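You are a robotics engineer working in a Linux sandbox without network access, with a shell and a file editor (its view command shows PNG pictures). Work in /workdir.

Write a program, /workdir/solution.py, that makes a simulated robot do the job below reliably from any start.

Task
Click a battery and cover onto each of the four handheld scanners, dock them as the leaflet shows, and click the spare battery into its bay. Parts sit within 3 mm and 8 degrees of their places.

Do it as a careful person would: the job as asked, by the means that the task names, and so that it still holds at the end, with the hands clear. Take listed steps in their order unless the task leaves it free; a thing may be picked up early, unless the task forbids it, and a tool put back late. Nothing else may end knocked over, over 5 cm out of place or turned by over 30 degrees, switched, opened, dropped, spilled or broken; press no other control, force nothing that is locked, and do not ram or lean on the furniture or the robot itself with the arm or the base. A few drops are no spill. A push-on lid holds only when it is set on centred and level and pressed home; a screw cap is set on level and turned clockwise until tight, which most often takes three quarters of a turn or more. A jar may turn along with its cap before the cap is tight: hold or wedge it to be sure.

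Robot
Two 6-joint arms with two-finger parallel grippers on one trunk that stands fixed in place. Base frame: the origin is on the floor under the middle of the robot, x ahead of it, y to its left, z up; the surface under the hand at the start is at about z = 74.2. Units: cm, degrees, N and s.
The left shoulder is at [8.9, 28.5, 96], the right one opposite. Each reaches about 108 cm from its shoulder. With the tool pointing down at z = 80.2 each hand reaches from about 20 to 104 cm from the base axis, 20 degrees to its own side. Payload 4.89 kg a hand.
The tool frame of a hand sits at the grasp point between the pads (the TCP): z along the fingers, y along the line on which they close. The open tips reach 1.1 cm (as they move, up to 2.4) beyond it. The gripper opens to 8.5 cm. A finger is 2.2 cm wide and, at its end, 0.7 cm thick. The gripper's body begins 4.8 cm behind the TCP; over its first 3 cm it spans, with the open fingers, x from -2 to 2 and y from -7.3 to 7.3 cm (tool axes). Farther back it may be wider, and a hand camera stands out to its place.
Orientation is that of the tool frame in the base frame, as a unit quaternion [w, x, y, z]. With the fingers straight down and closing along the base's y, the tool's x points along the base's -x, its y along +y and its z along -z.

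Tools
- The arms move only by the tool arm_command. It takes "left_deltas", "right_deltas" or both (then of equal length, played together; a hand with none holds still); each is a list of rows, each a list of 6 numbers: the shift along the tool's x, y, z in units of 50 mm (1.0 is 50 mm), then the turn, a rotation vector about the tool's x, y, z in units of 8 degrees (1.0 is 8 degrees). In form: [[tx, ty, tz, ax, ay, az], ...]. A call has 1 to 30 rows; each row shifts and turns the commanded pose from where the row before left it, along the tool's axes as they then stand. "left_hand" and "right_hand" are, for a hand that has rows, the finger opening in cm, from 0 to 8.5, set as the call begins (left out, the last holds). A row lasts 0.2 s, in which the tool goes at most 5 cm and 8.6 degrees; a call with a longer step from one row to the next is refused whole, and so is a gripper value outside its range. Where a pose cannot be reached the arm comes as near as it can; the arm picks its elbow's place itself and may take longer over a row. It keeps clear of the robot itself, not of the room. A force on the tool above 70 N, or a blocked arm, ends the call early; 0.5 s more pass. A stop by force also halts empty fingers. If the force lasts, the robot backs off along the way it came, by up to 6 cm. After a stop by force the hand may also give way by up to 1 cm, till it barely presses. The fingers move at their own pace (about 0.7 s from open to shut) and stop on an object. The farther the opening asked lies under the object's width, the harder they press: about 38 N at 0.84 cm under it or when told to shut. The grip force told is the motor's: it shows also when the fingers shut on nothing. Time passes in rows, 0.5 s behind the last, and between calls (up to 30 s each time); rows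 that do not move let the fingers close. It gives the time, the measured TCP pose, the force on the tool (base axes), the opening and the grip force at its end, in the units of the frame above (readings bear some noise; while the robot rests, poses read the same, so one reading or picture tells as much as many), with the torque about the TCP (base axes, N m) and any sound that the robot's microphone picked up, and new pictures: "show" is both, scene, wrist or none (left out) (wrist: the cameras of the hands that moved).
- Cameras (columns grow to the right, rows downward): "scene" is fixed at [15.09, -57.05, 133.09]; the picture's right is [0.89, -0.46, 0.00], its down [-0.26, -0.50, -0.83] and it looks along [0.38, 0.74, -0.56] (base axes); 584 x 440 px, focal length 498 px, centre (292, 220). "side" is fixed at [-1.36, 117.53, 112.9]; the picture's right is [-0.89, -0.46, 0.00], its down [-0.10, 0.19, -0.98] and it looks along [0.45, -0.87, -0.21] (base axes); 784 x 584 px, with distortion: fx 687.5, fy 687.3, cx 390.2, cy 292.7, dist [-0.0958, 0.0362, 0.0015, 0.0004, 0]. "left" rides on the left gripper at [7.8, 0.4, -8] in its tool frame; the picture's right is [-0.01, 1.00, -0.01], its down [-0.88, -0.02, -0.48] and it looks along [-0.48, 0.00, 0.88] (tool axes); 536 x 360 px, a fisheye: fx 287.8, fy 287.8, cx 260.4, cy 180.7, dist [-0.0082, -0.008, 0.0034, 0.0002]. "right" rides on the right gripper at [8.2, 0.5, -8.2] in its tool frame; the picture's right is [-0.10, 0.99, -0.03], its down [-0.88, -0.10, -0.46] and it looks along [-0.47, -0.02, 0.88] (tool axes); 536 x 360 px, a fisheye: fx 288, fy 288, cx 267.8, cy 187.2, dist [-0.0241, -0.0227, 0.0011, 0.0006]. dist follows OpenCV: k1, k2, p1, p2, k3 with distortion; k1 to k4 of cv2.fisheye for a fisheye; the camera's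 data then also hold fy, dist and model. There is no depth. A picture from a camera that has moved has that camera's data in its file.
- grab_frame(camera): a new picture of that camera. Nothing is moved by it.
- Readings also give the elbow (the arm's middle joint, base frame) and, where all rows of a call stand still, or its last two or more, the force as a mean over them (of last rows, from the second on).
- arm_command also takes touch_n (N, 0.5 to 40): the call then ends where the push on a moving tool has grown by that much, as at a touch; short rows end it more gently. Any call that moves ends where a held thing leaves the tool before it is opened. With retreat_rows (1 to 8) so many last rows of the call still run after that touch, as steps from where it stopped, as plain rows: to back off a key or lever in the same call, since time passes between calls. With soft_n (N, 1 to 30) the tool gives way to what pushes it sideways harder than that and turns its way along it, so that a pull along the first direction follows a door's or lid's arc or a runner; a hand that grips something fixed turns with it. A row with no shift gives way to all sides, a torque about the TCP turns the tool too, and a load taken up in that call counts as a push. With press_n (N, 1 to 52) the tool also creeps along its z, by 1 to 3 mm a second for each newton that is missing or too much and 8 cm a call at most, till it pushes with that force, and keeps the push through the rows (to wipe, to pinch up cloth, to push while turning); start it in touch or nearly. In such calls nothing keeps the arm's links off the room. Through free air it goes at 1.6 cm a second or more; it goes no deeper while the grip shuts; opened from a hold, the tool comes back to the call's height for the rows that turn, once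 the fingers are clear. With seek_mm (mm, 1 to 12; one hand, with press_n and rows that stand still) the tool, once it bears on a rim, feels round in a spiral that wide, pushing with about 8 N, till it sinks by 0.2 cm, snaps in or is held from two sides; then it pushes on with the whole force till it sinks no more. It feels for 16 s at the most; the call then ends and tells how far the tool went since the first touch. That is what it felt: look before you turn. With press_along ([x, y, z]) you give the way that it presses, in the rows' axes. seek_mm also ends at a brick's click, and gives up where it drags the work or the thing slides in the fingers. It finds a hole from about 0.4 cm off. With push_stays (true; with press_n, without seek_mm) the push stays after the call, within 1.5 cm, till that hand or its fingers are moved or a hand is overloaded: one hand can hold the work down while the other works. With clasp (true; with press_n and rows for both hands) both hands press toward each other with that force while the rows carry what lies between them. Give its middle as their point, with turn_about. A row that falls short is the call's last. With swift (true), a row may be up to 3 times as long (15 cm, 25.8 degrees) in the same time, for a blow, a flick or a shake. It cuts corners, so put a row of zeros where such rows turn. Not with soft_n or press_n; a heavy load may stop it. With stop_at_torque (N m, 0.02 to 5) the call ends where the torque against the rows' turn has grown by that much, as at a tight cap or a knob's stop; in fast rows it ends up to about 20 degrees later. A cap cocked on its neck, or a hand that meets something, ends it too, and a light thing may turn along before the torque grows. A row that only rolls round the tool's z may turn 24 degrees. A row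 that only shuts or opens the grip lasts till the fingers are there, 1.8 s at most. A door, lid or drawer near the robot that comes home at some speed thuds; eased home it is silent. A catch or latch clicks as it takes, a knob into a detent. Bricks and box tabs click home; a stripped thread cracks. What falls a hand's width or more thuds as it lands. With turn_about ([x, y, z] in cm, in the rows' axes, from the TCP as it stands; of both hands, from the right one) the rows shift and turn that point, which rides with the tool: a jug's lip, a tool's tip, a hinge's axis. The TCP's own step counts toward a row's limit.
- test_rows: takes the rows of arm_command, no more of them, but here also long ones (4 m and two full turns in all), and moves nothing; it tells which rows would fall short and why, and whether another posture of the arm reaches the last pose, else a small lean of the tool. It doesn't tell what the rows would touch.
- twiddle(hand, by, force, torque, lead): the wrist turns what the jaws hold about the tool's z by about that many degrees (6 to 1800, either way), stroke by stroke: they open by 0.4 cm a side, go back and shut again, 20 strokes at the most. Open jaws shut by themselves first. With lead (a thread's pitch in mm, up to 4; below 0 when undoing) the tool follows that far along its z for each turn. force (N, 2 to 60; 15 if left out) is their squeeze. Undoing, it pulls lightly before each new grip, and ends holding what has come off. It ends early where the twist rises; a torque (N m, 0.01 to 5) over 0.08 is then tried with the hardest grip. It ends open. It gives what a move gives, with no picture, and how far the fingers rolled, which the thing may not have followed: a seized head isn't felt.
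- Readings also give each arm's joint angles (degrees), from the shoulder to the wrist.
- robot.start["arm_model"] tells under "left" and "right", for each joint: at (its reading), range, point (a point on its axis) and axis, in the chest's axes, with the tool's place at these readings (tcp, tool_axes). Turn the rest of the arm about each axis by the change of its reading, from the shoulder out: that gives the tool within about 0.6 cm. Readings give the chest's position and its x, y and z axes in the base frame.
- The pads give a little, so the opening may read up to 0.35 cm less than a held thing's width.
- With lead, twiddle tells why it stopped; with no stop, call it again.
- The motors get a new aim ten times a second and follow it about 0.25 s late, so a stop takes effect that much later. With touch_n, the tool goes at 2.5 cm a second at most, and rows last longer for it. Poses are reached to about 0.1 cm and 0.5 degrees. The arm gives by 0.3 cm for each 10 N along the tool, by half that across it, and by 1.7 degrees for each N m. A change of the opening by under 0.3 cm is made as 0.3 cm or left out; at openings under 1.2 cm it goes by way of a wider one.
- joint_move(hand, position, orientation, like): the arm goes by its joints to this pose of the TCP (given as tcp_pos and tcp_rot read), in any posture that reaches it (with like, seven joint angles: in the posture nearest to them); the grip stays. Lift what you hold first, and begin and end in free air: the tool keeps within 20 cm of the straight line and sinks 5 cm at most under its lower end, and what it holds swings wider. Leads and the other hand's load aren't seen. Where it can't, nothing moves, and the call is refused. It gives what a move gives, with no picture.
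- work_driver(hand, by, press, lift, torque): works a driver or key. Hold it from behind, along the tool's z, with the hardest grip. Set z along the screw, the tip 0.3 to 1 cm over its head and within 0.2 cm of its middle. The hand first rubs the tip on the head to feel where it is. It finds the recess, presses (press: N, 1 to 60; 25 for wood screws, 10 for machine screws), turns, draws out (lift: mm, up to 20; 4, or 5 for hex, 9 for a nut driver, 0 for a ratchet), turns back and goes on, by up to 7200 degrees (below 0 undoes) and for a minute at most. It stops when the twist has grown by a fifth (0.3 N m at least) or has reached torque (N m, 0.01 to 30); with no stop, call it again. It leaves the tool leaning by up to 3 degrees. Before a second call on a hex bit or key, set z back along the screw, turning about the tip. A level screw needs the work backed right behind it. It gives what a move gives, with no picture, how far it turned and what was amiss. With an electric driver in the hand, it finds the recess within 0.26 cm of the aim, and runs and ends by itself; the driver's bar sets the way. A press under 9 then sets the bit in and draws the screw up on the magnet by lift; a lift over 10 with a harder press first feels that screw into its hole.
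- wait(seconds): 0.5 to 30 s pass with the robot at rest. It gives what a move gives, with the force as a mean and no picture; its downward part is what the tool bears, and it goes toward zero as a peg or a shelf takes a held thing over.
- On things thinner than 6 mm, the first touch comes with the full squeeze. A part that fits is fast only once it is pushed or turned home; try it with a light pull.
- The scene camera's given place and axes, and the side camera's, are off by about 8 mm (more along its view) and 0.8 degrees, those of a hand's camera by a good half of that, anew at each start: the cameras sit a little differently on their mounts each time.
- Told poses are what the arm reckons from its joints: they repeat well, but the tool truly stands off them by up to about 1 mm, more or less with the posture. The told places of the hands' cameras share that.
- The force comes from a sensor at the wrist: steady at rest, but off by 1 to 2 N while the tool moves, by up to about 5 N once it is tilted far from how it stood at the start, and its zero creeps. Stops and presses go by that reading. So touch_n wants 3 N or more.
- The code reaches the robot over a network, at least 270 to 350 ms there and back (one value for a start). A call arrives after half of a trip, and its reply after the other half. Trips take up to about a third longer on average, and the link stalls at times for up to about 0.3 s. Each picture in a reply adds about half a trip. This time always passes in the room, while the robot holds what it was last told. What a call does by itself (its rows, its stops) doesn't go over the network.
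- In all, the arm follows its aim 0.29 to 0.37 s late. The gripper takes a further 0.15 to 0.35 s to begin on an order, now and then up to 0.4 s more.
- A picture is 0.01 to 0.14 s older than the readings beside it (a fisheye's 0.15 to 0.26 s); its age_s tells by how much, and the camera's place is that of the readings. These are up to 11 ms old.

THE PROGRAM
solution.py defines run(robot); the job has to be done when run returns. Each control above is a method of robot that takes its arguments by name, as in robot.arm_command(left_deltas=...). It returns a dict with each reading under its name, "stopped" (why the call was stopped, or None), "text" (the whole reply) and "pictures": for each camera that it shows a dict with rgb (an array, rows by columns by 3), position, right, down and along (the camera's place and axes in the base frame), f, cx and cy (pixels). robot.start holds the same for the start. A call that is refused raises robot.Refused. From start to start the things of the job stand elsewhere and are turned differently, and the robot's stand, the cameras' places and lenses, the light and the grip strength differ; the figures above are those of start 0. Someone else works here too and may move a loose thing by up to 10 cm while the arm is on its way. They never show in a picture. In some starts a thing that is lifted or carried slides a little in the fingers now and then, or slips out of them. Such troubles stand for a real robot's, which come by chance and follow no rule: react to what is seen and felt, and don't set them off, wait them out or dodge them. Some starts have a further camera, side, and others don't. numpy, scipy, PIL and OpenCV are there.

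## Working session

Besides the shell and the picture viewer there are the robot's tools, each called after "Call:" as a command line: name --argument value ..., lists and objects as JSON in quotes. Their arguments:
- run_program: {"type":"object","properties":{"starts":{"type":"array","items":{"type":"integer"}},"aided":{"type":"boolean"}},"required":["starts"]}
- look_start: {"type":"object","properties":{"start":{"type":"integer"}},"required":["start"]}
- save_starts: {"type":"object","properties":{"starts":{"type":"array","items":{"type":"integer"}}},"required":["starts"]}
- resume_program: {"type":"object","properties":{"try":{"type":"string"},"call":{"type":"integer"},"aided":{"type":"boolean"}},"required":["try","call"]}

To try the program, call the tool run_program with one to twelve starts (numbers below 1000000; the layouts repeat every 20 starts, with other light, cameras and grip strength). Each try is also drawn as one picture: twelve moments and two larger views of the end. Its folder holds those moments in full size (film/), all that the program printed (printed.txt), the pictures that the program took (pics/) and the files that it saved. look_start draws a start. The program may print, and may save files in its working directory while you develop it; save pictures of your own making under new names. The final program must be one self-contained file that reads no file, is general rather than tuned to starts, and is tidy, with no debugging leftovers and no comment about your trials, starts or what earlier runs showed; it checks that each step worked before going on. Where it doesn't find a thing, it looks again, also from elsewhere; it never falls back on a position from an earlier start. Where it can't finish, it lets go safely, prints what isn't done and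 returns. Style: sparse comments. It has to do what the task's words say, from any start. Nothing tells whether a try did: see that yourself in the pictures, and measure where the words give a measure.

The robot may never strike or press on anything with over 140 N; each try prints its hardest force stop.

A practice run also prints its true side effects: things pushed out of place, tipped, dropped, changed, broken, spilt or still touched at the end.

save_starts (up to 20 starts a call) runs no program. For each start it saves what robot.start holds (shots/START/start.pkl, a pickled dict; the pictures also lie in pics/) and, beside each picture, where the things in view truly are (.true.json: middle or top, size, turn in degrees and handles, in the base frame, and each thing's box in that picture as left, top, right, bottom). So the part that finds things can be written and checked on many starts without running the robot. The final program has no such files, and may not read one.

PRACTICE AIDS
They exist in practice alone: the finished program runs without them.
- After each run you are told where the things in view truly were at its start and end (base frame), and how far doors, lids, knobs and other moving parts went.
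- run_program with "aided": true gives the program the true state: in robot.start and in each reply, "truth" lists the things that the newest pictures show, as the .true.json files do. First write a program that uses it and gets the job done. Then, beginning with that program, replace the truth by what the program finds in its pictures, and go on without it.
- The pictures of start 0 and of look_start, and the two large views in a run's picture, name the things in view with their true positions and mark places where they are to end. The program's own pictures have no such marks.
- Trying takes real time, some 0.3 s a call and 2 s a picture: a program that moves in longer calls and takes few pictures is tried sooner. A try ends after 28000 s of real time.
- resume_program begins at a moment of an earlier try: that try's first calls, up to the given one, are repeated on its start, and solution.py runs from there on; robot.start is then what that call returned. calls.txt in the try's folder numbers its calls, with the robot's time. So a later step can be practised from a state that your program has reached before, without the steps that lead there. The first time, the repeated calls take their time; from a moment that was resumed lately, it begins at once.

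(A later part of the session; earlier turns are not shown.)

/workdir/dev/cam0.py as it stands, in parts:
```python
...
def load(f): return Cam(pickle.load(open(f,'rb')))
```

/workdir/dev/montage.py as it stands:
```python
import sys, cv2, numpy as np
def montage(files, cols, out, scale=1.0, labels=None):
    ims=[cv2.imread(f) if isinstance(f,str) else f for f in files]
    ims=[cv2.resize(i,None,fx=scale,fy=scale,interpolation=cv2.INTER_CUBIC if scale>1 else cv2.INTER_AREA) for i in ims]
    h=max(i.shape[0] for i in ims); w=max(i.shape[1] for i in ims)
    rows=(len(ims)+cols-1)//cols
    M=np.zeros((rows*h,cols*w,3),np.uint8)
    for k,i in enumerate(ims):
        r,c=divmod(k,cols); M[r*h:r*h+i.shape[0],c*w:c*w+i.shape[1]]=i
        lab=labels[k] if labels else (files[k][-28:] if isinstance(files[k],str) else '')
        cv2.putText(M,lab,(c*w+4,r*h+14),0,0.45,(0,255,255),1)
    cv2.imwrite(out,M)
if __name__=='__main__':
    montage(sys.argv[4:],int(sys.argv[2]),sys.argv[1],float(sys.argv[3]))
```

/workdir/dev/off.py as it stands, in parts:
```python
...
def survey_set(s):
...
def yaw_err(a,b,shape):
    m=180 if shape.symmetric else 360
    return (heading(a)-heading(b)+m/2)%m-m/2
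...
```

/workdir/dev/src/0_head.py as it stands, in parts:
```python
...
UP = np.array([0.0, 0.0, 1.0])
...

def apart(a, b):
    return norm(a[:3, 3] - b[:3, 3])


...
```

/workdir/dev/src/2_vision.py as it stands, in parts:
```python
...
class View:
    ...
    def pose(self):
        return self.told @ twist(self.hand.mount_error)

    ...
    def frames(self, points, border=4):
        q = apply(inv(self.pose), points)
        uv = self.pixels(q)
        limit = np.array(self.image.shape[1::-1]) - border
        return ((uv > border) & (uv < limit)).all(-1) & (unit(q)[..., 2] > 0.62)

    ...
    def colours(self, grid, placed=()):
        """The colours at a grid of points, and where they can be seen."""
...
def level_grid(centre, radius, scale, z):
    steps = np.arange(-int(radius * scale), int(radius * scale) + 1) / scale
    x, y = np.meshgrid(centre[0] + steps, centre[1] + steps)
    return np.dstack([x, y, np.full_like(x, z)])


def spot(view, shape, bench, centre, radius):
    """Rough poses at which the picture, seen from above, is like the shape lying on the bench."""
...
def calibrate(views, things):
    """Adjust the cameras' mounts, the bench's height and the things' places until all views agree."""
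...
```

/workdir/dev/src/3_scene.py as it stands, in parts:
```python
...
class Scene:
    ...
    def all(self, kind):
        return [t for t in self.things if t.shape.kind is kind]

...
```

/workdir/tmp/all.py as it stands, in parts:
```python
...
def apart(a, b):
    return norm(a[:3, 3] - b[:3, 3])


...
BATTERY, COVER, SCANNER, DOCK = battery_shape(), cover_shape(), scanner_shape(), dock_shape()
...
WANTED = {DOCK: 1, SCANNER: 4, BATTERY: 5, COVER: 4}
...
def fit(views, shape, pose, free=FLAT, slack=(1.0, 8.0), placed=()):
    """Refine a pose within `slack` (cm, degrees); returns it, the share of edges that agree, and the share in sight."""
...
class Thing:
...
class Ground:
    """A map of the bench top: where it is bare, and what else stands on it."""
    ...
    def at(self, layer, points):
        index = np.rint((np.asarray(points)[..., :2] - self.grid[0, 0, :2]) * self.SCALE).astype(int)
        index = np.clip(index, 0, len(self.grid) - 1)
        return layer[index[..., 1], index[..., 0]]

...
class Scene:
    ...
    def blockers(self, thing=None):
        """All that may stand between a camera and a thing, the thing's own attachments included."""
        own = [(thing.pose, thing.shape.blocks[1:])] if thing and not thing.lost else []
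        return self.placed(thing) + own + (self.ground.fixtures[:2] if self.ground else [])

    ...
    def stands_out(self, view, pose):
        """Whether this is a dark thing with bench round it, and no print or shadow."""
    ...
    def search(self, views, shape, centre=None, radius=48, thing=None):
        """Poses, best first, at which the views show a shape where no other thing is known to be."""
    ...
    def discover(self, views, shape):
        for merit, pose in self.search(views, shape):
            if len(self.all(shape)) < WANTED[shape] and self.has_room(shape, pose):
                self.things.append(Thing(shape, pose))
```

```bash
cd /workdir/dev; cat src/2_vision.py
```

```text
# ---------------------------------------------------------------- seeing

FLAT = (0, 1, 5)
HELD = (1, 2, 3)


class View:
    """One picture of a hand's fisheye camera."""

    def __init__(self, picture, hand, tool, opening):
        self.hand, self.tool, self.opening = hand, tool, opening
        self.image = cv2.GaussianBlur(np.asarray(picture["rgb"], np.float32), (0, 0), 0.7)
        u, _, v = np.linalg.svd(np.column_stack([picture[k] for k in ("right", "down", "along")]))
        self.told = np.eye(4)
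        self.told[:3, :3], self.told[:3, 3] = u @ v, picture["position"]
        self.focal = np.array([picture["f"], picture.get("fy", picture["f"])])
        self.centre = np.array([picture["cx"], picture["cy"]])
        self.lens = [*picture["dist"][3::-1], 1.0]

    @property
    def pose(self):
        return self.told @ twist(self.hand.mount_error)

    def pixels(self, q):
        r = np.hypot(q[..., 0], q[..., 1]) + 1e-9
        angle = np.arctan2(r, q[..., 2])
        return q[..., :2] * (angle * np.polyval(self.lens, angle ** 2) / r)[..., None] * self.focal + self.centre

    def project(self, points):
        return self.pixels(apply(inv(self.pose), points))

    def frames(self, points, border=4):
        q = apply(inv(self.pose), points)
        uv = self.pixels(q)
        limit = np.array(self.image.shape[1::-1]) - border
        return ((uv > border) & (uv < limit)).all(-1) & (unit(q)[..., 2] > 0.62)

    def sample(self, uv):
        uv = uv.astype(np.float32)
        return cv2.remap(self.image, uv[..., 0], uv[..., 1], cv2.INTER_LINEAR, borderMode=cv2.BORDER_REPLICATE)

    def solids(self, placed=()):
        return Solids([(self.tool, gripper_blocks(self.opening)), *placed])

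    def colours(self, grid, placed=()):
        """The colours at a grid of points, and where they can be seen."""
        seen = self.frames(grid)
        coarse = grid[::3, ::3]
        hidden = self.solids(placed).hide(self.pose[:3, 3], coarse.reshape(-1, 3)).reshape(coarse.shape[:2])
        hidden = cv2.dilate(hidden.astype(np.uint8), np.ones((2, 2))).repeat(3, 0).repeat(3, 1)
        return self.sample(self.project(grid)), seen & (hidden[:grid.shape[0], :grid.shape[1]] == 0)


class Edges:
    """The edges of a shape that a view ought to show, and the picture's response across them."""

    def __init__(self, view, shape, pose, solids, reach):
        marks = np.array(shape.marks)
        points, along, face, out, tint = (marks[:, k:k + 3] for k in range(0, 15, 3))
        weight, detail, radius, line = marks[:, 15:].T
        self.view, self.pose = view, pose
        camera = inv(view.pose) @ pose
        eye = inv(camera)[:3, 3]
        sight = unit(eye - points)
        across = unit(np.cross(along, sight))
        outline = radius >= 0
        across *= np.sign((across * (out + face * outline[:, None])).sum(1))[:, None]
        points = points + across * np.maximum(radius, 0)[:, None]
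        facing, beside = (sight * face).sum(1), (sight * out).sum(1)
        scale = view.focal[0] / norm(eye - points, axis=1)
        keep = np.where(outline, facing * beside < 0, facing > 0.25)
        keep &= detail * scale * np.where(outline, 1, abs((across * out).sum(1))) > 2.6
        total = weight[keep].sum()
        world = apply(pose, points)
        keep &= view.frames(world) & ~solids.hide(view.pose[:3, 3], world)
        self.shown = weight[keep].sum() / max(total, 1e-6)
        self.points, self.weight, self.line = points[keep], weight[keep], line[keep] > 0
        if keep.sum() < 8:
            self.shown = 0.0
            return
        self.scale = np.median(scale[keep])

        def shift(step):
            return (view.pixels(apply(camera, self.points + 1e-3 * step)) - self.uv) / 1e-3

        self.uv = view.pixels(apply(camera, self.points))
        tangent = unit(shift(along[keep]))
        self.normal = tangent[:, ::-1] * (1, -1)
        self.normal *= np.sign((self.normal * shift(across[keep])).sum(1))[:, None]
        motions = [*AXES, *(np.cross(axis, self.points) for axis in AXES)]
        self.slopes = np.column_stack([(shift(m) * self.normal).sum(1) for m in motions])
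        self.reach = int(reach * self.scale) + 5
        steps = np.arange(-self.reach - 2, self.reach + 3)[None, :, None] * self.normal[:, None] + self.uv[:, None]
        colour = sum(view.sample(steps + k * tangent[:, None]) for k in (-1.5, 0, 1.5)) / 3
        level = (colour * tint[keep][:, None]).sum(2)
        fall = (level[:, 1:-3] - level[:, 3:-1]) / 2
        ridge = (2 * level[:, 2:-2] - level[:, :-4] - level[:, 4:]) / 4
        self.response = np.where(self.line[:, None], ridge, fall)

    def best_step(self, free, spans):
        """Exhaustive search for the small motion that lays the edges on the picture's."""
        slopes = self.slopes[:, free]
        counts = np.clip(spans * np.percentile(abs(slopes), 85, axis=0) / 1.5, 1, 10).astype(int) + 1
        steps = np.array(list(itertools.product(*(np.linspace(-s, s, 2 * n + 1) for s, n in zip(spans, counts)))))
        merit = np.maximum(self.response, 0)
        merit = cv2.GaussianBlur(merit / (merit + 10), (5, 1), 0.8)
        index = np.clip(np.rint(steps @ slopes.T).astype(int) + self.reach, 0, 2 * self.reach)
        return steps[np.argmax(merit[np.arange(len(merit)), index] @ self.weight)]

    def offsets(self, within):
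        """For each mark, the distance (px) to the picture's edge; NaN where there is none."""
        r = self.response
        peak = (r[:, 1:-1] >= r[:, :-2]) & (r[:, 1:-1] > r[:, 2:])
        place = np.arange(1 - self.reach, self.reach)
        merit = np.where(peak & (abs(place) <= within), r[:, 1:-1], 0)
        k = merit.argmax(1)
        a, b, c = (r[np.arange(len(r)), k + i] for i in range(3))
        strong = (merit.max(1) > 2.5) & (b > 0.4 * r[:, self.reach - 4:self.reach + 5].max(1))
        return np.where(strong, place[k] + 0.5 * (a - c) / np.minimum(a - 2 * b + c, -1e-6), np.nan)


def fit(views, shape, pose, free=FLAT, slack=(1.0, 8.0), placed=()):
    """Refine a pose within `slack` (cm, degrees); returns it, the share of edges that agree, and the share in sight."""
    free = list(free)
    spans = np.array([slack[0] if k < 3 else np.radians(slack[1]) for k in free])
    solids = [view.solids(placed) for view in views]

    def moved(step):
        full = np.zeros(6)
        full[free] = step
        return pose @ twist(full)

    def edges(reach):
        found = (Edges(view, shape, pose, s, reach) for view, s in zip(views, solids))
        return [e for e in found if e.shown > 0]

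    if len(free) <= 3:
        for share in (1.0, 0.25):
            found = edges(share * (1.5 * slack[0] + np.radians(slack[1]) * shape.size.max() / 2))
            if found:
                pose = moved(max(found, key=lambda e: e.shown * e.scale).best_step(free, share * spans))
    for within in (3, 2, 2):
        found = edges(0)
        if not found:
            return pose, 0.0, 0.0
        offset = np.concatenate([e.offsets(within) for e in found])
        slopes = np.vstack([e.slopes[:, free] for e in found])
        weight = np.concatenate([e.weight for e in found])
        hit, offset, step = np.isfinite(offset), np.nan_to_num(offset), np.zeros(len(free))
        for _ in range(5):
            w = weight * hit / (1 + ((offset - slopes @ step) / 0.8) ** 2)
            step = np.linalg.solve(slopes.T * w @ slopes + np.diag(0.3 / spans ** 2), slopes.T @ (w * offset))
        pose = moved(step)
    tolerance = np.concatenate([np.full(len(e.weight), 0.8 + 0.03 * e.scale) for e in found])
    agree = hit & (abs(offset - slopes @ step) < tolerance)
    return pose, weight[agree].sum() / weight.sum(), max(e.shown for e in found)


def level_grid(centre, radius, scale, z):
    steps = np.arange(-int(radius * scale), int(radius * scale) + 1) / scale
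    x, y = np.meshgrid(centre[0] + steps, centre[1] + steps)
    return np.dstack([x, y, np.full_like(x, z)])


def spot(view, shape, bench, centre, radius):
    """Rough poses at which the picture, seen from above, is like the shape lying on the bench."""
    scale, turn, surround, floor = {DOCK: (1.5, 4, 0.0, 0.35), SCANNER: (2, 10, -0.2, 0.55),
                                    BATTERY: (3.5, 12, 0.3, 0.5), COVER: (2, 12, 0.0, 0.45)}[shape]
    grid = level_grid(centre, radius, scale, bench + 0.85 * shape.size[2])
    colour, seen = view.colours(grid)
    if seen.sum() < 50:
        return []
    level = (colour @ shape.tint).astype(np.float32)
    level[~seen] = np.median(level[seen])
    grain = 5 * (np.indices(level.shape).sum(0) % 2 * 2 - 1).astype(np.float32)
    template = shape.template(scale, surround)
    middle, found = len(grid) // 2, []
    for yaw in range(0, 180 if shape.symmetric else 360, turn):
        warp = cv2.getRotationMatrix2D((middle, middle), yaw, 1)
        turned = cv2.warpAffine(level, warp, level.shape, borderMode=cv2.BORDER_REPLICATE)
        match = cv2.matchTemplate(turned + grain, template, cv2.TM_CCOEFF_NORMED)
        for v, u in np.argwhere((match > floor) & (match == cv2.dilate(match, np.ones((7, 7))))):
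            x, y = (np.array([u, v]) + np.array(template.shape[::-1]) // 2 - middle) / scale
            found.append((match[v, u], frame(*centre[:2], bench, yaw) @ frame(x, y)))
    kept = []
    for likeness, pose in sorted(found, key=lambda f: -f[0]):
        if all(apart(pose, other) > 0.7 * shape.size[:2].min() for _, other in kept):
            kept.append((likeness, pose))
    return kept


def calibrate(views, things):
    """Adjust the cameras' mounts, the bench's height and the things' places until all views agree."""
    hands = list({view.hand.name: view.hand for view in views}.values())
    count = 6 * len(hands) + 1 + 3 * len(things)
    for slack in ((1.8, 5), (0.6, 2), (0.3, 1), (0.3, 1)):
        rows, misses, weights = [], [], []
        for view, (k, thing) in itertools.product(views, enumerate(things)):
            placed = [(t.pose, t.shape.blocks[t is thing:]) for t in things]
            pose, support, shown = fit([view], thing.shape, thing.pose, slack=slack, placed=placed)
            if support < 0.55 or shown < 0.35:
                continue
            edges = Edges(view, thing.shape, pose, view.solids(placed), 0)
            if edges.shown == 0:
                continue
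            offset, camera, gap = edges.offsets(2), inv(pose) @ view.pose, inv(pose) @ thing.pose
            turn, first = camera[:3, :3], 6 * hands.index(view.hand)
            carried = np.block([[turn, np.cross(camera[:3, 3], turn.T).T], [np.zeros((3, 3)), turn]])
            row = np.zeros((len(offset), count))
            row[:, first:first + 6] = -edges.slopes @ carried
            row[:, -1] = edges.slopes[:, 2]
            row[:, 6 * len(hands) + 3 * k + np.arange(3)] = edges.slopes[:, FLAT]
            rows.append(row)
            gap = np.r_[gap[:3, 3], np.radians(turn_between(np.eye(4), gap))]
            misses.append(np.nan_to_num(offset) - edges.slopes @ gap)
            weights.append(edges.weight * np.isfinite(offset))
        if not rows:
            raise Trouble("nothing to calibrate the cameras on")
        rows, misses, weights = np.vstack(rows), np.concatenate(misses), np.concatenate(weights)
        prior = np.r_[np.tile([4, 4, 4, 1e4, 1e4, 1e4], len(hands)), np.ones(count - 6 * len(hands))]
        w = weights
        for _ in range(8):
            step = np.linalg.solve(rows.T * w @ rows + np.diag(prior), rows.T @ (w * misses))
            w = weights / (1 + ((misses - rows @ step) / 0.7) ** 2)
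        for k, hand in enumerate(hands):
            hand.mount_error = hand.mount_error + step[6 * k:6 * k + 6]
        for thing, (x, y, yaw) in zip(things, step[6 * len(hands):-1].reshape(-1, 3)):
            thing.pose = thing.pose @ frame(x, y, step[-1], np.degrees(yaw))
    return np.median(abs(misses - rows @ step)[weights > 0])
```

```bash
cd /workdir/dev; cat src/3_scene.py; cat off.py; cat t8.py; cat r8.sh; cat collect1.py
```

```text
# ---------------------------------------------------------------- the bench and what is on it

BENCH_GUESS = 74.2
LEAFLET_WIDTH = 42.0


class Thing:
    def __init__(self, shape, pose):
        self.shape, self.pose = shape, pose
        self.pocket = None
        self.held = False
        self.lost = False


def against_bench(colour, bench_colour):
    """Brightness, blueness and redness of colours, relative to the bench's own."""
    red, green, blue = np.moveaxis(np.log(colour / bench_colour + 0.08), -1, 0)
    return colour @ BRIGHT / (bench_colour @ BRIGHT), blue - (red + green) / 2, red - green


class Ground:
    """A map of the bench top: where it is bare, and what else stands on it."""

    SCALE, RADIUS = 2, 64

    def __init__(self, views, scene):
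        self.z = scene.bench
        self.grid = level_grid(scene.dock.pose[:2, 3], self.RADIUS, self.SCALE, self.z)
        placed = scene.placed()
        gap = Solids(placed).distance(self.grid.reshape(-1, 3) + 0.5 * UP).reshape(self.grid.shape[:2])
        near_dock = (abs(apply(inv(scene.dock.pose), self.grid))[..., :2] < (28, 12)).all(-1)
        bare, known, low = (np.zeros(gap.shape, bool) for _ in range(3))
        for view in views:
            colour, seen = view.colours(self.grid, placed)
            if (seen & near_dock).sum() < 200:
                continue
            reference = np.median(colour[seen & near_dock], 0)
            bright, blue, red = against_bench(cv2.GaussianBlur(colour, (0, 0), 0.8), reference)
            bare |= seen & (np.hypot(blue, red) < 0.07) & (bright > 0.35)
            known |= seen
            steep = unit(view.pose[:3, 3] - self.grid)[..., 2] > 0.8
            low |= view.colours(self.grid)[1] & steep & (against_bench(colour, reference)[2] > 0.4)
        self.bare = self.opened(bare, 1.0)
        self.front = self.front_edge()
        depth = apply(inv(self.front), self.grid)[..., 1]
        self.leaflet = self.find_leaflet(np.where(self.bare, 1, -1) * known)
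        local = apply(inv(self.leaflet), self.grid)
        leaflet = (abs(local[..., 0]) < LEAFLET_WIDTH / 2 + 1) & (local[..., 1] > -1)
        foreign = ~self.bare & (gap > np.where(known, 0.8, 3.0)) & (depth > 1) & ~leaflet
        tall, low = self.opened(foreign, 3.6), low & (gap > 0.4) & (depth > 0) & ~leaflet
        self.clutter = [(self.distance_to(tall), 8.5), (self.distance_to(low), 1.3)]
        self.room = self.distance_to(tall | low | leaflet | (depth < 0))
        self.fixtures = [
            (self.leaflet @ frame(roll=-30), [(np.array([0, 1, 15.0]), np.array([21.5, 1, 15.3]))]),
            (self.leaflet, [(np.array([0, 15, z / 2]), np.array([21.5, 15 - 0.6 * z, z / 2])) for z in (7, 14, 21)]),
            (self.front, [(np.array([0, np.percentile(depth[self.bare], 99.8) + 12, 0]), np.array([200, 10, 200]))])]

    def opened(self, mask, width):
        size = int(width * self.SCALE) // 2 * 2 + 1
        disc = cv2.getStructuringElement(cv2.MORPH_ELLIPSE, (size, size))
        return cv2.morphologyEx(mask.astype(np.uint8), cv2.MORPH_OPEN, disc) > 0

    def distance_to(self, mask):
        outside, inside = (cv2.distanceTransform(m.astype(np.uint8), cv2.DIST_L2, 5) for m in (~mask, mask))
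        return np.clip(outside - inside, -100, 100) / self.SCALE - 0.5 / self.SCALE

    def at(self, layer, points):
        index = np.rint((np.asarray(points)[..., :2] - self.grid[0, 0, :2]) * self.SCALE).astype(int)
        index = np.clip(index, 0, len(self.grid) - 1)
        return layer[index[..., 1], index[..., 0]]

    def front_edge(self):
        """A frame on the bench's near edge, with y pointing across the bench."""
        points = self.grid[self.opened(self.bare, 2.5)]
        best = []
        for yaw in np.arange(-130, -49.0):
            local = apply(frame(yaw=-yaw), points)
            edge = np.percentile(local[:, 1], 0.2)
            spread = np.unique(np.rint(local[abs(local[:, 1] - edge) < 0.8, 0]))
            best.append((len(spread), yaw, edge))
        _, yaw, edge = max(best)
        return frame(z=self.z, yaw=yaw) @ frame(y=edge - 0.5)

    def find_leaflet(self, evidence):
        """The leaflet's foot: a wide patch that is not bench, with bench before and beside it."""
        s, middle, best = self.SCALE, len(self.grid) // 2, []
        template = np.ones((11 * s + 1, int((LEAFLET_WIDTH + 6) * s) + 1), np.float32)
        template[3 * s:, 3 * s:-3 * s] = -0.6
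        for yaw in heading(self.front) + np.arange(-30, 31, 1.5):
            warp = cv2.getRotationMatrix2D((middle, middle), yaw, 1)
            turned = cv2.warpAffine(evidence.astype(np.float32), warp, evidence.shape)
            _, merit, _, (u, v) = cv2.minMaxLoc(cv2.matchTemplate(turned, template, cv2.TM_CCORR))
            best.append((merit, yaw, (u + template.shape[1] // 2 - middle) / s, (v - 0.5 - middle) / s + 3))
        _, yaw, x, y = max(best)
        return frame(*self.grid[middle, middle], yaw) @ frame(x, y)

    def distance(self, points):
        heights = points[:, 2] - self.z
        return np.min([np.maximum(self.at(layer, points), heights - top) for layer, top in self.clutter], 0)


class Scene:
    def __init__(self):
        self.things, self.ground = [], None

    @property
    def dock(self):
        return self.all(DOCK)[0]

    @property
    def bench(self):
        return self.dock.pose[2, 3] if self.all(DOCK) else BENCH_GUESS

    def all(self, kind):
        return [t for t in self.things if t.shape.kind is kind]

    def placed(self, *without):
        return [(t.pose, t.shape.blocks) for t in self.things if not t.lost and t not in without]

    def blockers(self, thing=None):
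        """All that may stand between a camera and a thing, the thing's own attachments included."""
        own = [(thing.pose, thing.shape.blocks[1:])] if thing and not thing.lost else []
        return self.placed(thing) + own + (self.ground.fixtures[:2] if self.ground else [])

    def has_room(self, shape, pose, *without):
        inner = apply(pose, [(x, y, 0.5) for x in (-0.3, 0, 0.3) for y in (-0.3, 0, 0.3)] * shape.size)
        if self.ground and self.ground.at(self.ground.room, pose[:3, 3]) < -1.5 - 2 * (shape is COVER):
            return False
        others = self.placed(*without)
        return not others or Solids(others).distance(inner).min() > 0

    def stands_out(self, view, pose):
        """Whether this is a dark thing with bench round it, and no print or shadow."""
        free = self.ground.grid[::4, ::4][self.ground.bare[::4, ::4]]
        free = free[view.frames(free)]
        free = free[~view.solids(self.blockers()).hide(view.pose[:3, 3], free)]
        if len(free) < 20:
            return False
        reference = np.median(view.sample(view.project(free)[None])[0], 0)
        angles = np.linspace(0, 2 * np.pi, 32, endpoint=False)
        ring = np.column_stack([np.cos(angles), np.sin(angles), 0 * angles])
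        ring /= abs(ring).max(1, keepdims=True)
        points = np.stack([ring * (1.6, 2.6, 0) + 1.7 * UP, ring * (3.9, 4.9, 0) + 0.8 * UP])
        bright, blue, red = against_bench(view.sample(view.project(apply(pose, points))), reference)
        benchlike = (np.hypot(blue[1], red[1]) < 0.11) & (bright[1] > 0.4)
        return benchlike.mean() > 0.25 and np.percentile(bright[0], 80) < 0.7 * np.median(bright[1][benchlike])

    def search(self, views, shape, centre=None, radius=48, thing=None):
        """Poses, best first, at which the views show a shape where no other thing is known to be."""
        found = []
        for view in views:
            middle = view.pose[:2, 3] if centre is None else centre
            for likeness, rough in spot(view, shape.kind, self.bench, middle, radius):
                if not self.has_room(shape, rough, thing):
                    continue
                for yaw in (0,) if shape.symmetric else (0, 180):
                    turned = rough @ frame(yaw=yaw)
                    placed = self.placed(thing) + [(turned, shape.blocks[1:])]
                    placed += self.ground.fixtures[:2] if self.ground else []
                    pose, support, shown = fit([view], shape, turned, placed=placed)
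                    if support > 0.55 and shown > 0.55 and (shape is not COVER or self.stands_out(view, pose)):
                        found.append((likeness * support * shown ** 0.5, pose))
        return sorted(found, key=lambda f: -f[0])

    def discover(self, views, shape):
        for merit, pose in self.search(views, shape):
            if len(self.all(shape)) < WANTED[shape] and self.has_room(shape, pose):
                self.things.append(Thing(shape, pose))
import sys,glob,pickle,json,re,types,time
sys.path.insert(0,'/workdir/dev')
src=''.join(open(f).read() for f in sorted(glob.glob('/workdir/dev/src/*.py')))
exec(compile(src,'/workdir/tmp/all.py','exec')); open('/workdir/tmp/all.py','w').write(src)
from montage import montage
np.set_printoptions(precision=2,suppress=True,linewidth=200)
NAMES={'charging dock':DOCK,'handheld scanner':SCANNER,'scanner battery':BATTERY,'battery cover':COVER}
class FakeHand:
    def __init__(s,n): s.name=n; s.mount_error=np.zeros(6)
def survey_set(s):
    d=sorted(glob.glob(f'/workdir/runs/0??_start{s}'))
    d=[x for x in d if glob.glob(x+'/r6.pkl')][0]
    H={'l':FakeHand('left'),'r':FakeHand('right')}; V={}; T=[]
    for h in 'lr':
        for i in range(7):
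            p=pickle.load(open(f'{d}/{h}{i}.pkl','rb')); V[h+str(i)]=View(p,H[h],p['tcp'],p['opening'])
            for t in p['truth']:
                if t['name'] in NAMES and not any(np.hypot(*(np.array(t['centre'][:2])-o['centre'][:2]))<1 for o in T): T.append(t)
    bench=np.mean([t['centre'][2]-{DOCK:2.1,SCANNER:1.1,BATTERY:0.65,COVER:0.83}[NAMES[t['name']]] for t in T])
    return V,[(NAMES[t['name']],frame(*t['centre'][:2],bench,t['yaw'])) for t in T],bench,H
def yaw_err(a,b,shape):
    m=180 if shape.symmetric else 360
    return (heading(a)-heading(b)+m/2)%m-m/2
def draw(view,items,k=2,placed=(),gain=1.0):
    im=cv2.resize(np.clip(view.image[...,::-1]*gain,0,255).astype(np.uint8),None,fx=k,fy=k,interpolation=cv2.INTER_CUBIC)
    for shape,pose in items:
        e=Edges(view,shape,pose,view.solids(placed),0)
        if e.shown==0: continue
        o=e.offsets(2)
        for uv,d in zip(e.uv,o):
            c=(0,0,255) if not np.isfinite(d) else (0,255,0) if abs(d)<0.8+0.03*e.scale else (255,0,255)
            cv2.circle(im,tuple(np.rint(((uv+0.5)*k-0.5)*16).astype(int)),16,c,-1,cv2.LINE_AA,4)
    return im
from off import *
ims=[]
for s in map(int,sys.argv[2:]):
    V,T,bench,H=survey_set(s); t0=time.time()
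    sv=[V[n] for n in ('l0','l1','r0','r1')]; cv=[V[h+str(i)] for h in 'lr' for i in (3,4,5,6)]
    sc=Scene()
    for shape in (DOCK,SCANNER,BATTERY): sc.discover(sv,shape)
    calibrate(sv+cv,sc.things)
    sc.ground=Ground(sv,sc)
    c=sc.search(sv,COVER); tc=[p for sh,p in T if sh is COVER]
    good=[max([m for m,p in c if apart(p,q)<1],default=0) for q in tc]; bad=[(m,*p[:2,3]) for m,p in c if min(apart(p,q) for q in tc)>2.5]
    sc.discover(sv,COVER)
    sc.ground=g=Ground(sv,sc)
    err=[min([(apart(t.pose,p),abs(yaw_err(t.pose,p,sh))) for t in sc.all(sh)],default=(99,99)) for sh,p in T]
    print(s,'t',round(time.time()-t0,1),'n',len(sc.things),'maxerr',np.max(err,0),'covers',np.array(good),'bad',np.array(bad[:1]).ravel())
    im=np.full(g.bare.shape+(3,),60,np.uint8); im[g.bare]=(150,190,200); im[g.clutter[0][0]<0]=(120,0,0); im[g.clutter[1][0]<0]=(0,0,255)
    px=lambda P:np.rint((P[:,:2]-g.grid[0,0,:2])*2*16).astype(np.int32)
    for t in sc.things:
        w,l=t.shape.size[:2]/2; cv2.polylines(im,[px(apply(t.pose,[(w,l,0),(w,-l,0),(-w,-l,0),(-w,l,0)]))],True,(0,255,0),1,8,4)
    cv2.polylines(im,[px(apply(g.leaflet,[(-21,15,0),(-21,0,0),(21,0,0),(21,15,0)]))],False,(255,0,255),1,8,4)
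    d=g.fixtures[2][1][0][0][1]-10
    cv2.polylines(im,[px(apply(g.front,[(-150,0,0),(150,0,0),(150,d,0),(-150,d,0)]))],True,(0,255,255),1,8,4)
    ims.append(im.transpose(1,0,2)[::-1,::-1][20:215].copy())
pickle.dump(ims,open('../tmp/'+sys.argv[1],'wb'))
export OMP_NUM_THREADS=1 OPENBLAS_NUM_THREADS=1; python3 t8.py a $(seq 100 109) > ../tmp/o1 2>&1 & python3 t8.py b $(seq 110 119) > ../tmp/o2 2>&1; wait; cat ../tmp/o1 ../tmp/o2
python3 -c "
import pickle;from montage import montage
montage(pickle.load(open('../tmp/a','rb'))+pickle.load(open('../tmp/b','rb')),5,'../tmp/m1.png',1.5,[str(i) for i in range(100,120)])"
import pickle
def quatR(q): return Rotation.from_quat([q[1],q[2],q[3],q[0]]).as_matrix()
def wrist(side,base,p,a):
    w3=p-24.2*a; d=w3-base
    az=np.arctan2(d[1],d[0])+side*np.arcsin(13.4/np.hypot(d[0],d[1]))
    n=side*np.array([np.sin(az),-np.cos(az),0]); b=unit(side*np.cross(n,a))
    w2=w3-10*b; w1=w2-12.7*n
    return b,norm(w1-base)
class H:
    def __init__(s,bot,name): s.bot=bot; s.name=name; s.side=1 if name=='left' else -1; s.base=np.array([6,42*s.side,96.])
    @property
    def pose(s):
        M=np.eye(4); M[:3,:3]=quatR(s.bot.last[s.name+'_tcp_rot']); M[:3,3]=s.bot.last[s.name+'_tcp_pos']; return M
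    def roll(s,M):
        b,_=wrist(s.side,s.base,M[:3,3],M[:3,2]); return np.degrees(np.arctan2(b@M[:3,1],-b@M[:3,0]))
    def make(s,p,a,roll):
        b,_=wrist(s.side,s.base,p,a); M=np.eye(4); M[:3,:3]=np.c_[-b,np.cross(a,-b),a]; M[:3,3]=p
        return M@frame(yaw=roll)
    def go(s,G,**k):
        A=s.pose; r0,r1=s.roll(A),s.roll(G)
        n=max(1,int(np.ceil(max(apart(A,G)/4.5,norm(turn_between(A,G))/7.5))))
        while True:
            P=[s.make(A[:3,3]*(1-t)+G[:3,3]*t,unit(A[:3,2]*(1-t)+G[:3,2]*t),r0*(1-t)+r1*t) for t in np.linspace(0,1,n+1)]
            rows=[np.r_[(inv(a)@b)[:3,3]/5,turn_between(a,b)/8] for a,b in zip(P,P[1:])]
            if max(norm(r[3:]) for r in rows)<=1.03: break
            n+=1
        rows=[[float(v) for v in r] for r in rows]
        for i in range(0,len(rows),30):
            o=s.bot.r.arm_command(**{s.name+'_deltas':rows[i:i+30]},**k); s.bot.last=o
            if o['stopped']: print('stopped',o['stopped'])
        if apart(s.pose,G)>0.4: print(s.name,G[:3,3].round(1),'err',(s.pose[:3,3]-G[:3,3]).round(2),norm(turn_between(s.pose,G)).round(2),'roll',round(r1),o[s.name+'_joint angles'],'ext',round(wrist(s.side,s.base,G[:3,3],G[:3,2])[1],1))
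    def shot(s,name):
        o=s.bot.r.grab_frame(camera=s.name); d=dict(o['pictures'][s.name]); d['tcp']=s.pose; d['truth']=o.get('truth'); d['hand']=s.name; d['opening']=s.bot.last[s.name+'_opening']
        pickle.dump(d,open(name+'.pkl','wb')); return o
class B: pass
def aim(x,y,zc,yaw,pitch):
    M=frame(yaw=yaw)@DOWN@frame(pitch=pitch); M[:3,3]=np.array([x,y,zc])-M[:3,:3]@[8,0,-8]; return M
def run(robot):
    b=B(); b.r=robot; b.last=robot.start
    L,R=H(b,'left'),H(b,'right'); Z=74.2
    mid=(L.pose[1,3]+R.pose[1,3])/2
    T=robot.start['truth']
    S=np.median([t['centre'] for t in T if t['name']=='handheld scanner'],0)
    for h,o in((L,R),(R,L)):
        o.go(frame(42,55*o.side,108)@DOWN)
        n=h.name[0]
        h.go(aim(70,mid+30*h.side,Z+43,90*h.side,15)); h.shot(n+'0')
        h.go(aim(70,mid+8*h.side,Z+43,90*h.side,15)); h.shot(n+'1')
        h.go(aim(48,mid+18*h.side,Z+43,0,15)); h.shot(n+'2')
        c=np.array([S[0]+3,S[1]+8*h.side])
        az=np.degrees(np.arctan2(c[1]-h.base[1],c[0]-h.base[0]))+h.side*12
        for i,(dy,pt) in enumerate(((0,25),(-100,0),(100,0),(0,-15))):
            M=frame(c[0],c[1],Z,az+dy)@DOWN@frame(pitch=pt)@frame(z=-20); h.go(M); h.shot(n+str(3+i))
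        h.go(frame(c[0],c[1],108)@DOWN)
    print(mid)
```

```bash
cd /workdir/dev; cat > t9.py <<'EOF'
from off import *
import os
def base(s):
    f=f'../tmp/base_{s}.pkl'
    V,T,bench,H=survey_set(s)
    sv=[V[n] for n in ('l0','l1','r0','r1')]; cv=[V[h+str(i)] for h in 'lr' for i in (3,4,5,6)]
    sc=Scene()
    if os.path.exists(f):
        d=pickle.load(open(f,'rb'))
        for h in 'lr': H[h].mount_error=d[h]
        sc.things=[Thing({x.name:x for x in WANTED}[n],p) for n,p in d['t']]
    else:
        for shape in (DOCK,SCANNER,BATTERY): sc.discover(sv,shape)
        calibrate(sv+cv,sc.things)
        pickle.dump(dict(l=H['l'].mount_error,r=H['r'].mount_error,t=[(t.shape.name,t.pose) for t in sc.things]),open(f,'wb'))
    sc.ground=Ground(sv,sc)
    return V,T,sv,cv,sc
if __name__=='__main__':
  ims=[];labels=[]
  for s in map(int,sys.argv[2:]):
    V,T,sv,cv,sc=base(s)
    c=sc.search(sv,COVER); tc=[p for sh,p in T if sh is COVER]
    for q in tc:
        best=max([(m,abs(yaw_err(p,q,COVER))) for m,p in c if apart(p,q)<1],default=(0,0))
        if best[0]>0.5 and best[1]<5: continue
        print(s,q[:2,3],'best',np.array(best),'room',sc.ground.at(sc.ground.room,q[:3,3]))
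        for n,v in zip(('l0','l1','r0','r1'),sv):
            if not v.frames(q[:3,3]): continue
            sp=[(l,apart(p,q),yaw_err(p,q,COVER)) for l,p in spot(v,COVER,sc.bench,v.pose[:2,3],48) if apart(p,q)<3]
            q2=q.copy(); q2[2,3]=sc.bench
            p,su,sh=fit([v],COVER,q2,placed=sc.blockers())
            print('   ',n,'spot',np.array(sp).ravel(),'fit',np.array([su,sh,apart(p,q)]),'stands',sc.stands_out(v,q2))
        v=min(sv,key=lambda v:apart(v.pose,q))
        col,seen=v.colours(level_grid(q[:2,3],12,8,sc.bench+1.5))
        ims.append(np.clip(col[...,::-1],0,255).astype(np.uint8).transpose(1,0,2)[::-1,::-1].copy()); labels.append(str(s))
  pickle.dump((ims,labels),open('../tmp/'+sys.argv[1],'wb'))
EOF
export OMP_NUM_THREADS=1 OPENBLAS_NUM_THREADS=1; python3 t9.py a $(seq 100 109) > ../tmp/o1 2>&1 & python3 t9.py b $(seq 110 119) > ../tmp/o2 2>&1; wait; cat ../tmp/o1 ../tmp/o2
python3 -c "
import pickle;from montage import montage
a=pickle.load(open('../tmp/a','rb'));b=pickle.load(open('../tmp/b','rb'))
montage(a[0]+b[0],6,'../tmp/m1.png',1.2,a[1]+b[1])"
```

```text
100 [ 46.1 -22.3] best [0 0] room -2.25
    r0 spot [  0.65   0.93 -80.  ] fit [0.82 1.   0.13] stands True
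    r1 spot [] fit [0.   0.   0.11] stands False
104 [ 64.1 -37.5] best [0 0] room -2.4469
    r0 spot [0.64 1.69 7.  ] fit [0.72 1.   0.14] stands True
    r1 spot [ 0.71  0.39 -5.  ] fit [0.47 1.   0.53] stands True
105 [ 45.8 -51.4] best [0 0] room -2.7484498
    r0 spot [  0.7    1.32 -88.  ] fit [0.57 1.   0.23] stands True
    r1 spot [] fit [1.   0.28 0.24] stands False
108 [ 53.9 -14.4] best [0.43 0.38] room -2.84845
    r0 spot [ 0.63  1.37 87.    0.57  2.2  87.  ] fit [0.75 1.   0.84] stands True
    r1 spot [0.61 0.81 3.  ] fit [0.7  0.99 0.13] stands True
108 [ 62.  -12.5] best [0.43 2.01] room -2.4469
    r0 spot [0.62 1.65 5.  ] fit [0.58 1.   1.36] stands True
    r1 spot [ 0.63  1.42  5.    0.48  2.15 65.  ] fit [0.68 1.   0.5 ] stands True
109 [ 51.1 -21.6] best [0.46 0.18] room -2.35
    r0 spot [ 0.61  0.65 10.  ] fit [0.75 1.   0.16] stands True
    r1 spot [] fit [0.82 0.41 0.73] stands True
109 [ 60.2 -20.3] best [0 0] room -2.7484498
    r0 spot [ 0.62  1.06 45.  ] fit [0.71 1.   0.15] stands True
    r1 spot [ 0.67  0.48 -3.  ] fit [0.53 1.   0.2 ] stands True
110 [ 56.  -36.6] best [0.47 0.07] room -2.75
    r0 spot [ 0.66  0.9  19.  ] fit [0.71 1.   0.08] stands True
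    r1 spot [ 0.57  1.36 19.  ] fit [0.81 0.53 0.21] stands True
111 [ 47.2 -18.4] best [0 0] room -2.75
    r0 spot [  0.64   1.18 -83.  ] fit [0.75 1.   0.18] stands True
    r1 spot [] fit [1.   0.13 0.15] stands False
112 [ 61.2 -26.7] best [0.39 0.03] room -2.9469
    r0 spot [ 0.61  1.07 51.  ] fit [0.71 1.   0.06] stands True
    r1 spot [0.65 1.03 3.  ] fit [0.6  1.   0.05] stands True
112 [ 71.9 -24. ] best [0 0] room -2.4469
    r0 spot [  0.61   1.27 -47.  ] fit [0.67 1.   0.06] stands True
    r1 spot [0.61 0.65 1.  ] fit [0.5  1.   0.05] stands True
113 [ 51.7 -11.6] best [0 0] room -2.34845
    r0 spot [ 0.64  1.37 81.    0.62  2.33 69.  ] fit [0.66 1.   0.1 ] stands True
    r1 spot [ 0.56  2.85 81.  ] fit [0.6  0.56 0.68] stands True
114 [ 75.7 -43.5] best [0.46 0.45] room -2.7484498
    r0 spot [0.66 0.33 1.  ] fit [0.71 1.   0.16] stands True
    r1 spot [0.68 0.89 1.  ] fit [0.63 1.   0.16] stands True
115 [ 85.5 -11.4] best [ 0.51 14.08] room -2.25
    r0 spot [ 0.72  0.45 11.  ] fit [0.71 1.   0.69] stands True
    r1 spot [  0.64   1.47 -85.     0.59   2.09 -85.  ] fit [0.65 1.   0.24] stands True
116 [61.4 51. ] best [0 0] room -3.25
    l0 spot [ 0.68  0.92 23.  ] fit [0.85 1.   0.19] stands True
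    l1 spot [  0.68   1.36 -85.  ] fit [0.94 1.   0.22] stands True
118 [ 94.3 -19.5] best [0 0] room -2.7484498
    r0 spot [  0.66   1.34 -80.  ] fit [0.65 1.   0.11] stands True
    r1 spot [0.63 2.35 4.  ] fit [0.88 0.95 0.1 ] stands True
```

View /workdir/tmp/m1.png

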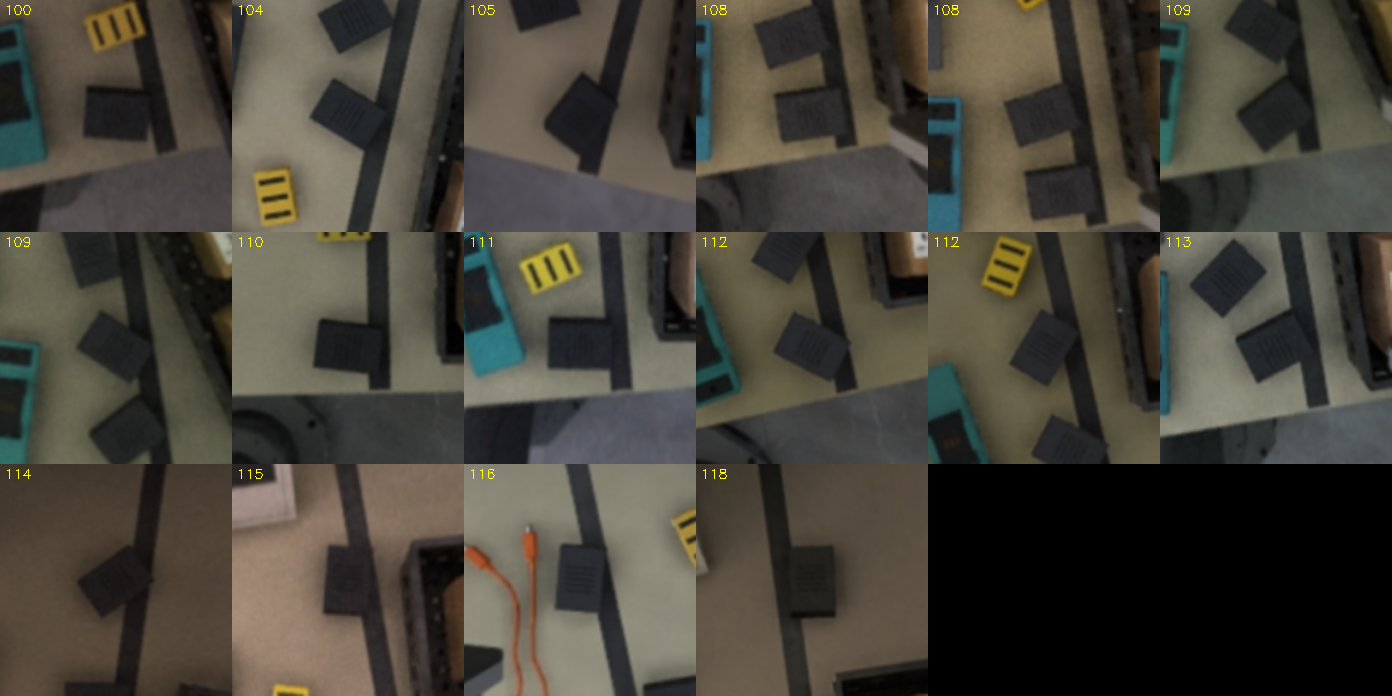

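```bash
cd /workdir/dev; python3 - <<'EOF'
import re
p='src/2_vision.py'; s=open(p).read()
s=s.replace('''    kept = []
    for likeness, pose in sorted(found, key=lambda f: -f[0]):
        if all(apart(pose, other) > 0.7 * shape.size[:2].min() for _, other in kept):
            kept.append((likeness, pose))
    return kept
''','''    kept = []
    for likeness, pose in sorted(found, key=lambda f: -f[0]):
        rivals = [other for _, other in kept if apart(pose, other) < 0.7 * shape.size[:2].min()]
        if len(rivals) < guesses and all(askew(pose, other) > 17 or apart(pose, other) > 1.2 for other in rivals):
            kept.append((likeness, pose))
    return kept
''')
s=s.replace('''    scale, turn, surround, floor = {DOCK: (1.5, 4, 0.0, 0.35), SCANNER: (2, 10, -0.2, 0.55),
                                    BATTERY: (3.5, 12, 0.3, 0.5), COVER: (2, 12, 0.0, 0.45)}[shape]
''','''    scale, turn, surround, floor, guesses = {
        DOCK: (1.5, 4, 0.0, 0.35, 1), SCANNER: (2, 10, -0.2, 0.55, 1),
        BATTERY: (3.5, 12, 0.3, 0.5, 1), COVER: (2, 12, 0.0, 0.45, 9)}[shape]
''')
s=s.replace("np.ones((7, 7))","np.ones((5, 5))")
open(p,'w').write(s)
p='src/0_head.py'; s=open(p).read()
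s=s.replace('''def apart(a, b):''','''def askew(a, b):
    """The angle between the lengths of two things, whichever way round they lie."""
    return np.degrees(np.arccos(min(abs(a[:3, 1] @ b[:3, 1]), 1.0)))


def apart(a, b):''')
open(p,'w').write(s)
p='src/3_scene.py'; s=open(p).read()
s=s.replace("ring * (1.6, 2.6, 0) + 1.7 * UP","ring * (1.9, 2.9, 0) + 1.7 * UP").replace("np.percentile(bright[0], 80)","np.percentile(bright[0], 94)")
s=s.replace("likeness * support * shown ** 0.5","support * (likeness * shown) ** 0.5")
open(p,'w').write(s)
EOF
cat > t10.py <<'EOF'
from t9 import *
for s in map(int,sys.argv[1:]):
    V,T,sv,cv,sc=base(s); t0=time.time()
    c=sc.search(sv,COVER); tc=[p for sh,p in T if sh is COVER]
    ok=lambda p,q: apart(p,q)<0.6 and askew(p,q)<5
    good=[max([m for m,p in c if ok(p,q)],default=0) for q in tc]
    riv=[max([m for m,p in c if apart(p,q)<3 and not ok(p,q)],default=0) for q in tc]
    bad=[(m,*p[:2,3]) for m,p in c if min(apart(p,q) for q in tc)>3]
    print(s,round(time.time()-t0,1),np.array(good),np.array(riv),np.array(bad[:1]).ravel(),'WRONG' if min(np.array(good)-riv)<=0 or (bad and bad[0][0]>min(good)) else '')
EOF
export OMP_NUM_THREADS=1 OPENBLAS_NUM_THREADS=1; python3 t10.py $(seq 100 109) > ../tmp/o1 2>&1 & python3 t10.py $(seq 110 119) > ../tmp/o2 2>&1; wait; cat ../tmp/o1 ../tmp/o2
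```

```text
100 2.1 [0.63 0.94 0.78 0.81] [0.45 0.   0.46 0.6 ] [] 
101 1.8 [0.69 0.94 0.95 0.95] [0 0 0 0] [  0.59  75.34 -46.52] 
102 2.3 [0.94 0.94 0.92 0.76] [0.   0.62 0.   0.  ] [  0.42  84.65 -16.04] 
103 2.1 [0.96 0.74 0.7  0.9 ] [0 0 0 0] [  0.46  63.   -28.96] 
104 2.5 [0.9  0.96 0.58 0.86] [0.53 0.   0.43 0.  ] [  0.47  74.59 -52.2 ] 
105 2.1 [0.94 0.93 0.95 0.47] [0.   0.   0.   0.47] [  0.5   52.97 -62.32] WRONG
106 1.9 [0.9  0.71 0.74 0.73] [0 0 0 0] [] 
107 1.7 [0.91 0.94 0.89 0.86] [0.   0.   0.33 0.  ] [  0.49  82.6  -28.14] 
108 1.9 [0.55 0.54 0.89 0.88] [0.57 0.46 0.   0.  ] [  0.46  81.71 -18.62] WRONG
109 2.0 [0.58 0.55 0.7  0.94] [0.   0.   0.5  0.49] [] 
110 1.8 [0.72 0.58 0.9  0.97] [0 0 0 0] [  0.49  86.32 -48.88] 
111 2.5 [0.6  0.95 0.62 0.69] [0.55 0.   0.64 0.  ] [  0.5   78.82 -29.69] WRONG
112 1.8 [0.54 0.51 0.96 0.89] [0 0 0 0] [  0.49  69.49 -33.33] 
113 2.5 [0.5  0.95 0.96 0.72] [0.33 0.   0.   0.  ] [  0.52  76.4  -16.11] WRONG
114 2.3 [0.65 0.92 0.57 0.64] [0 0 0 0] [  0.54  56.41 -49.25] 
115 2.5 [0.92 0.94 0.94 0.51] [0.  0.  0.  0.6] [  0.46  87.61 -21.66] WRONG
116 2.3 [0.76 0.95 0.93 0.91] [0.59 0.45 0.   0.49] [  0.5   84.33 -54.77] 
117 2.0 [0.93 0.94 0.9  0.66] [0.   0.   0.61 0.  ] [  0.48  93.79 -30.15] 
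118 1.9 [0.91 0.65 0.94 0.64] [0.   0.   0.   0.59] [  0.52  82.67 -25.21] 
119 2.2 [0.97 0.92 0.91 0.75] [0.   0.53 0.56 0.33] [  0.47  76.71 -13.85] 
```

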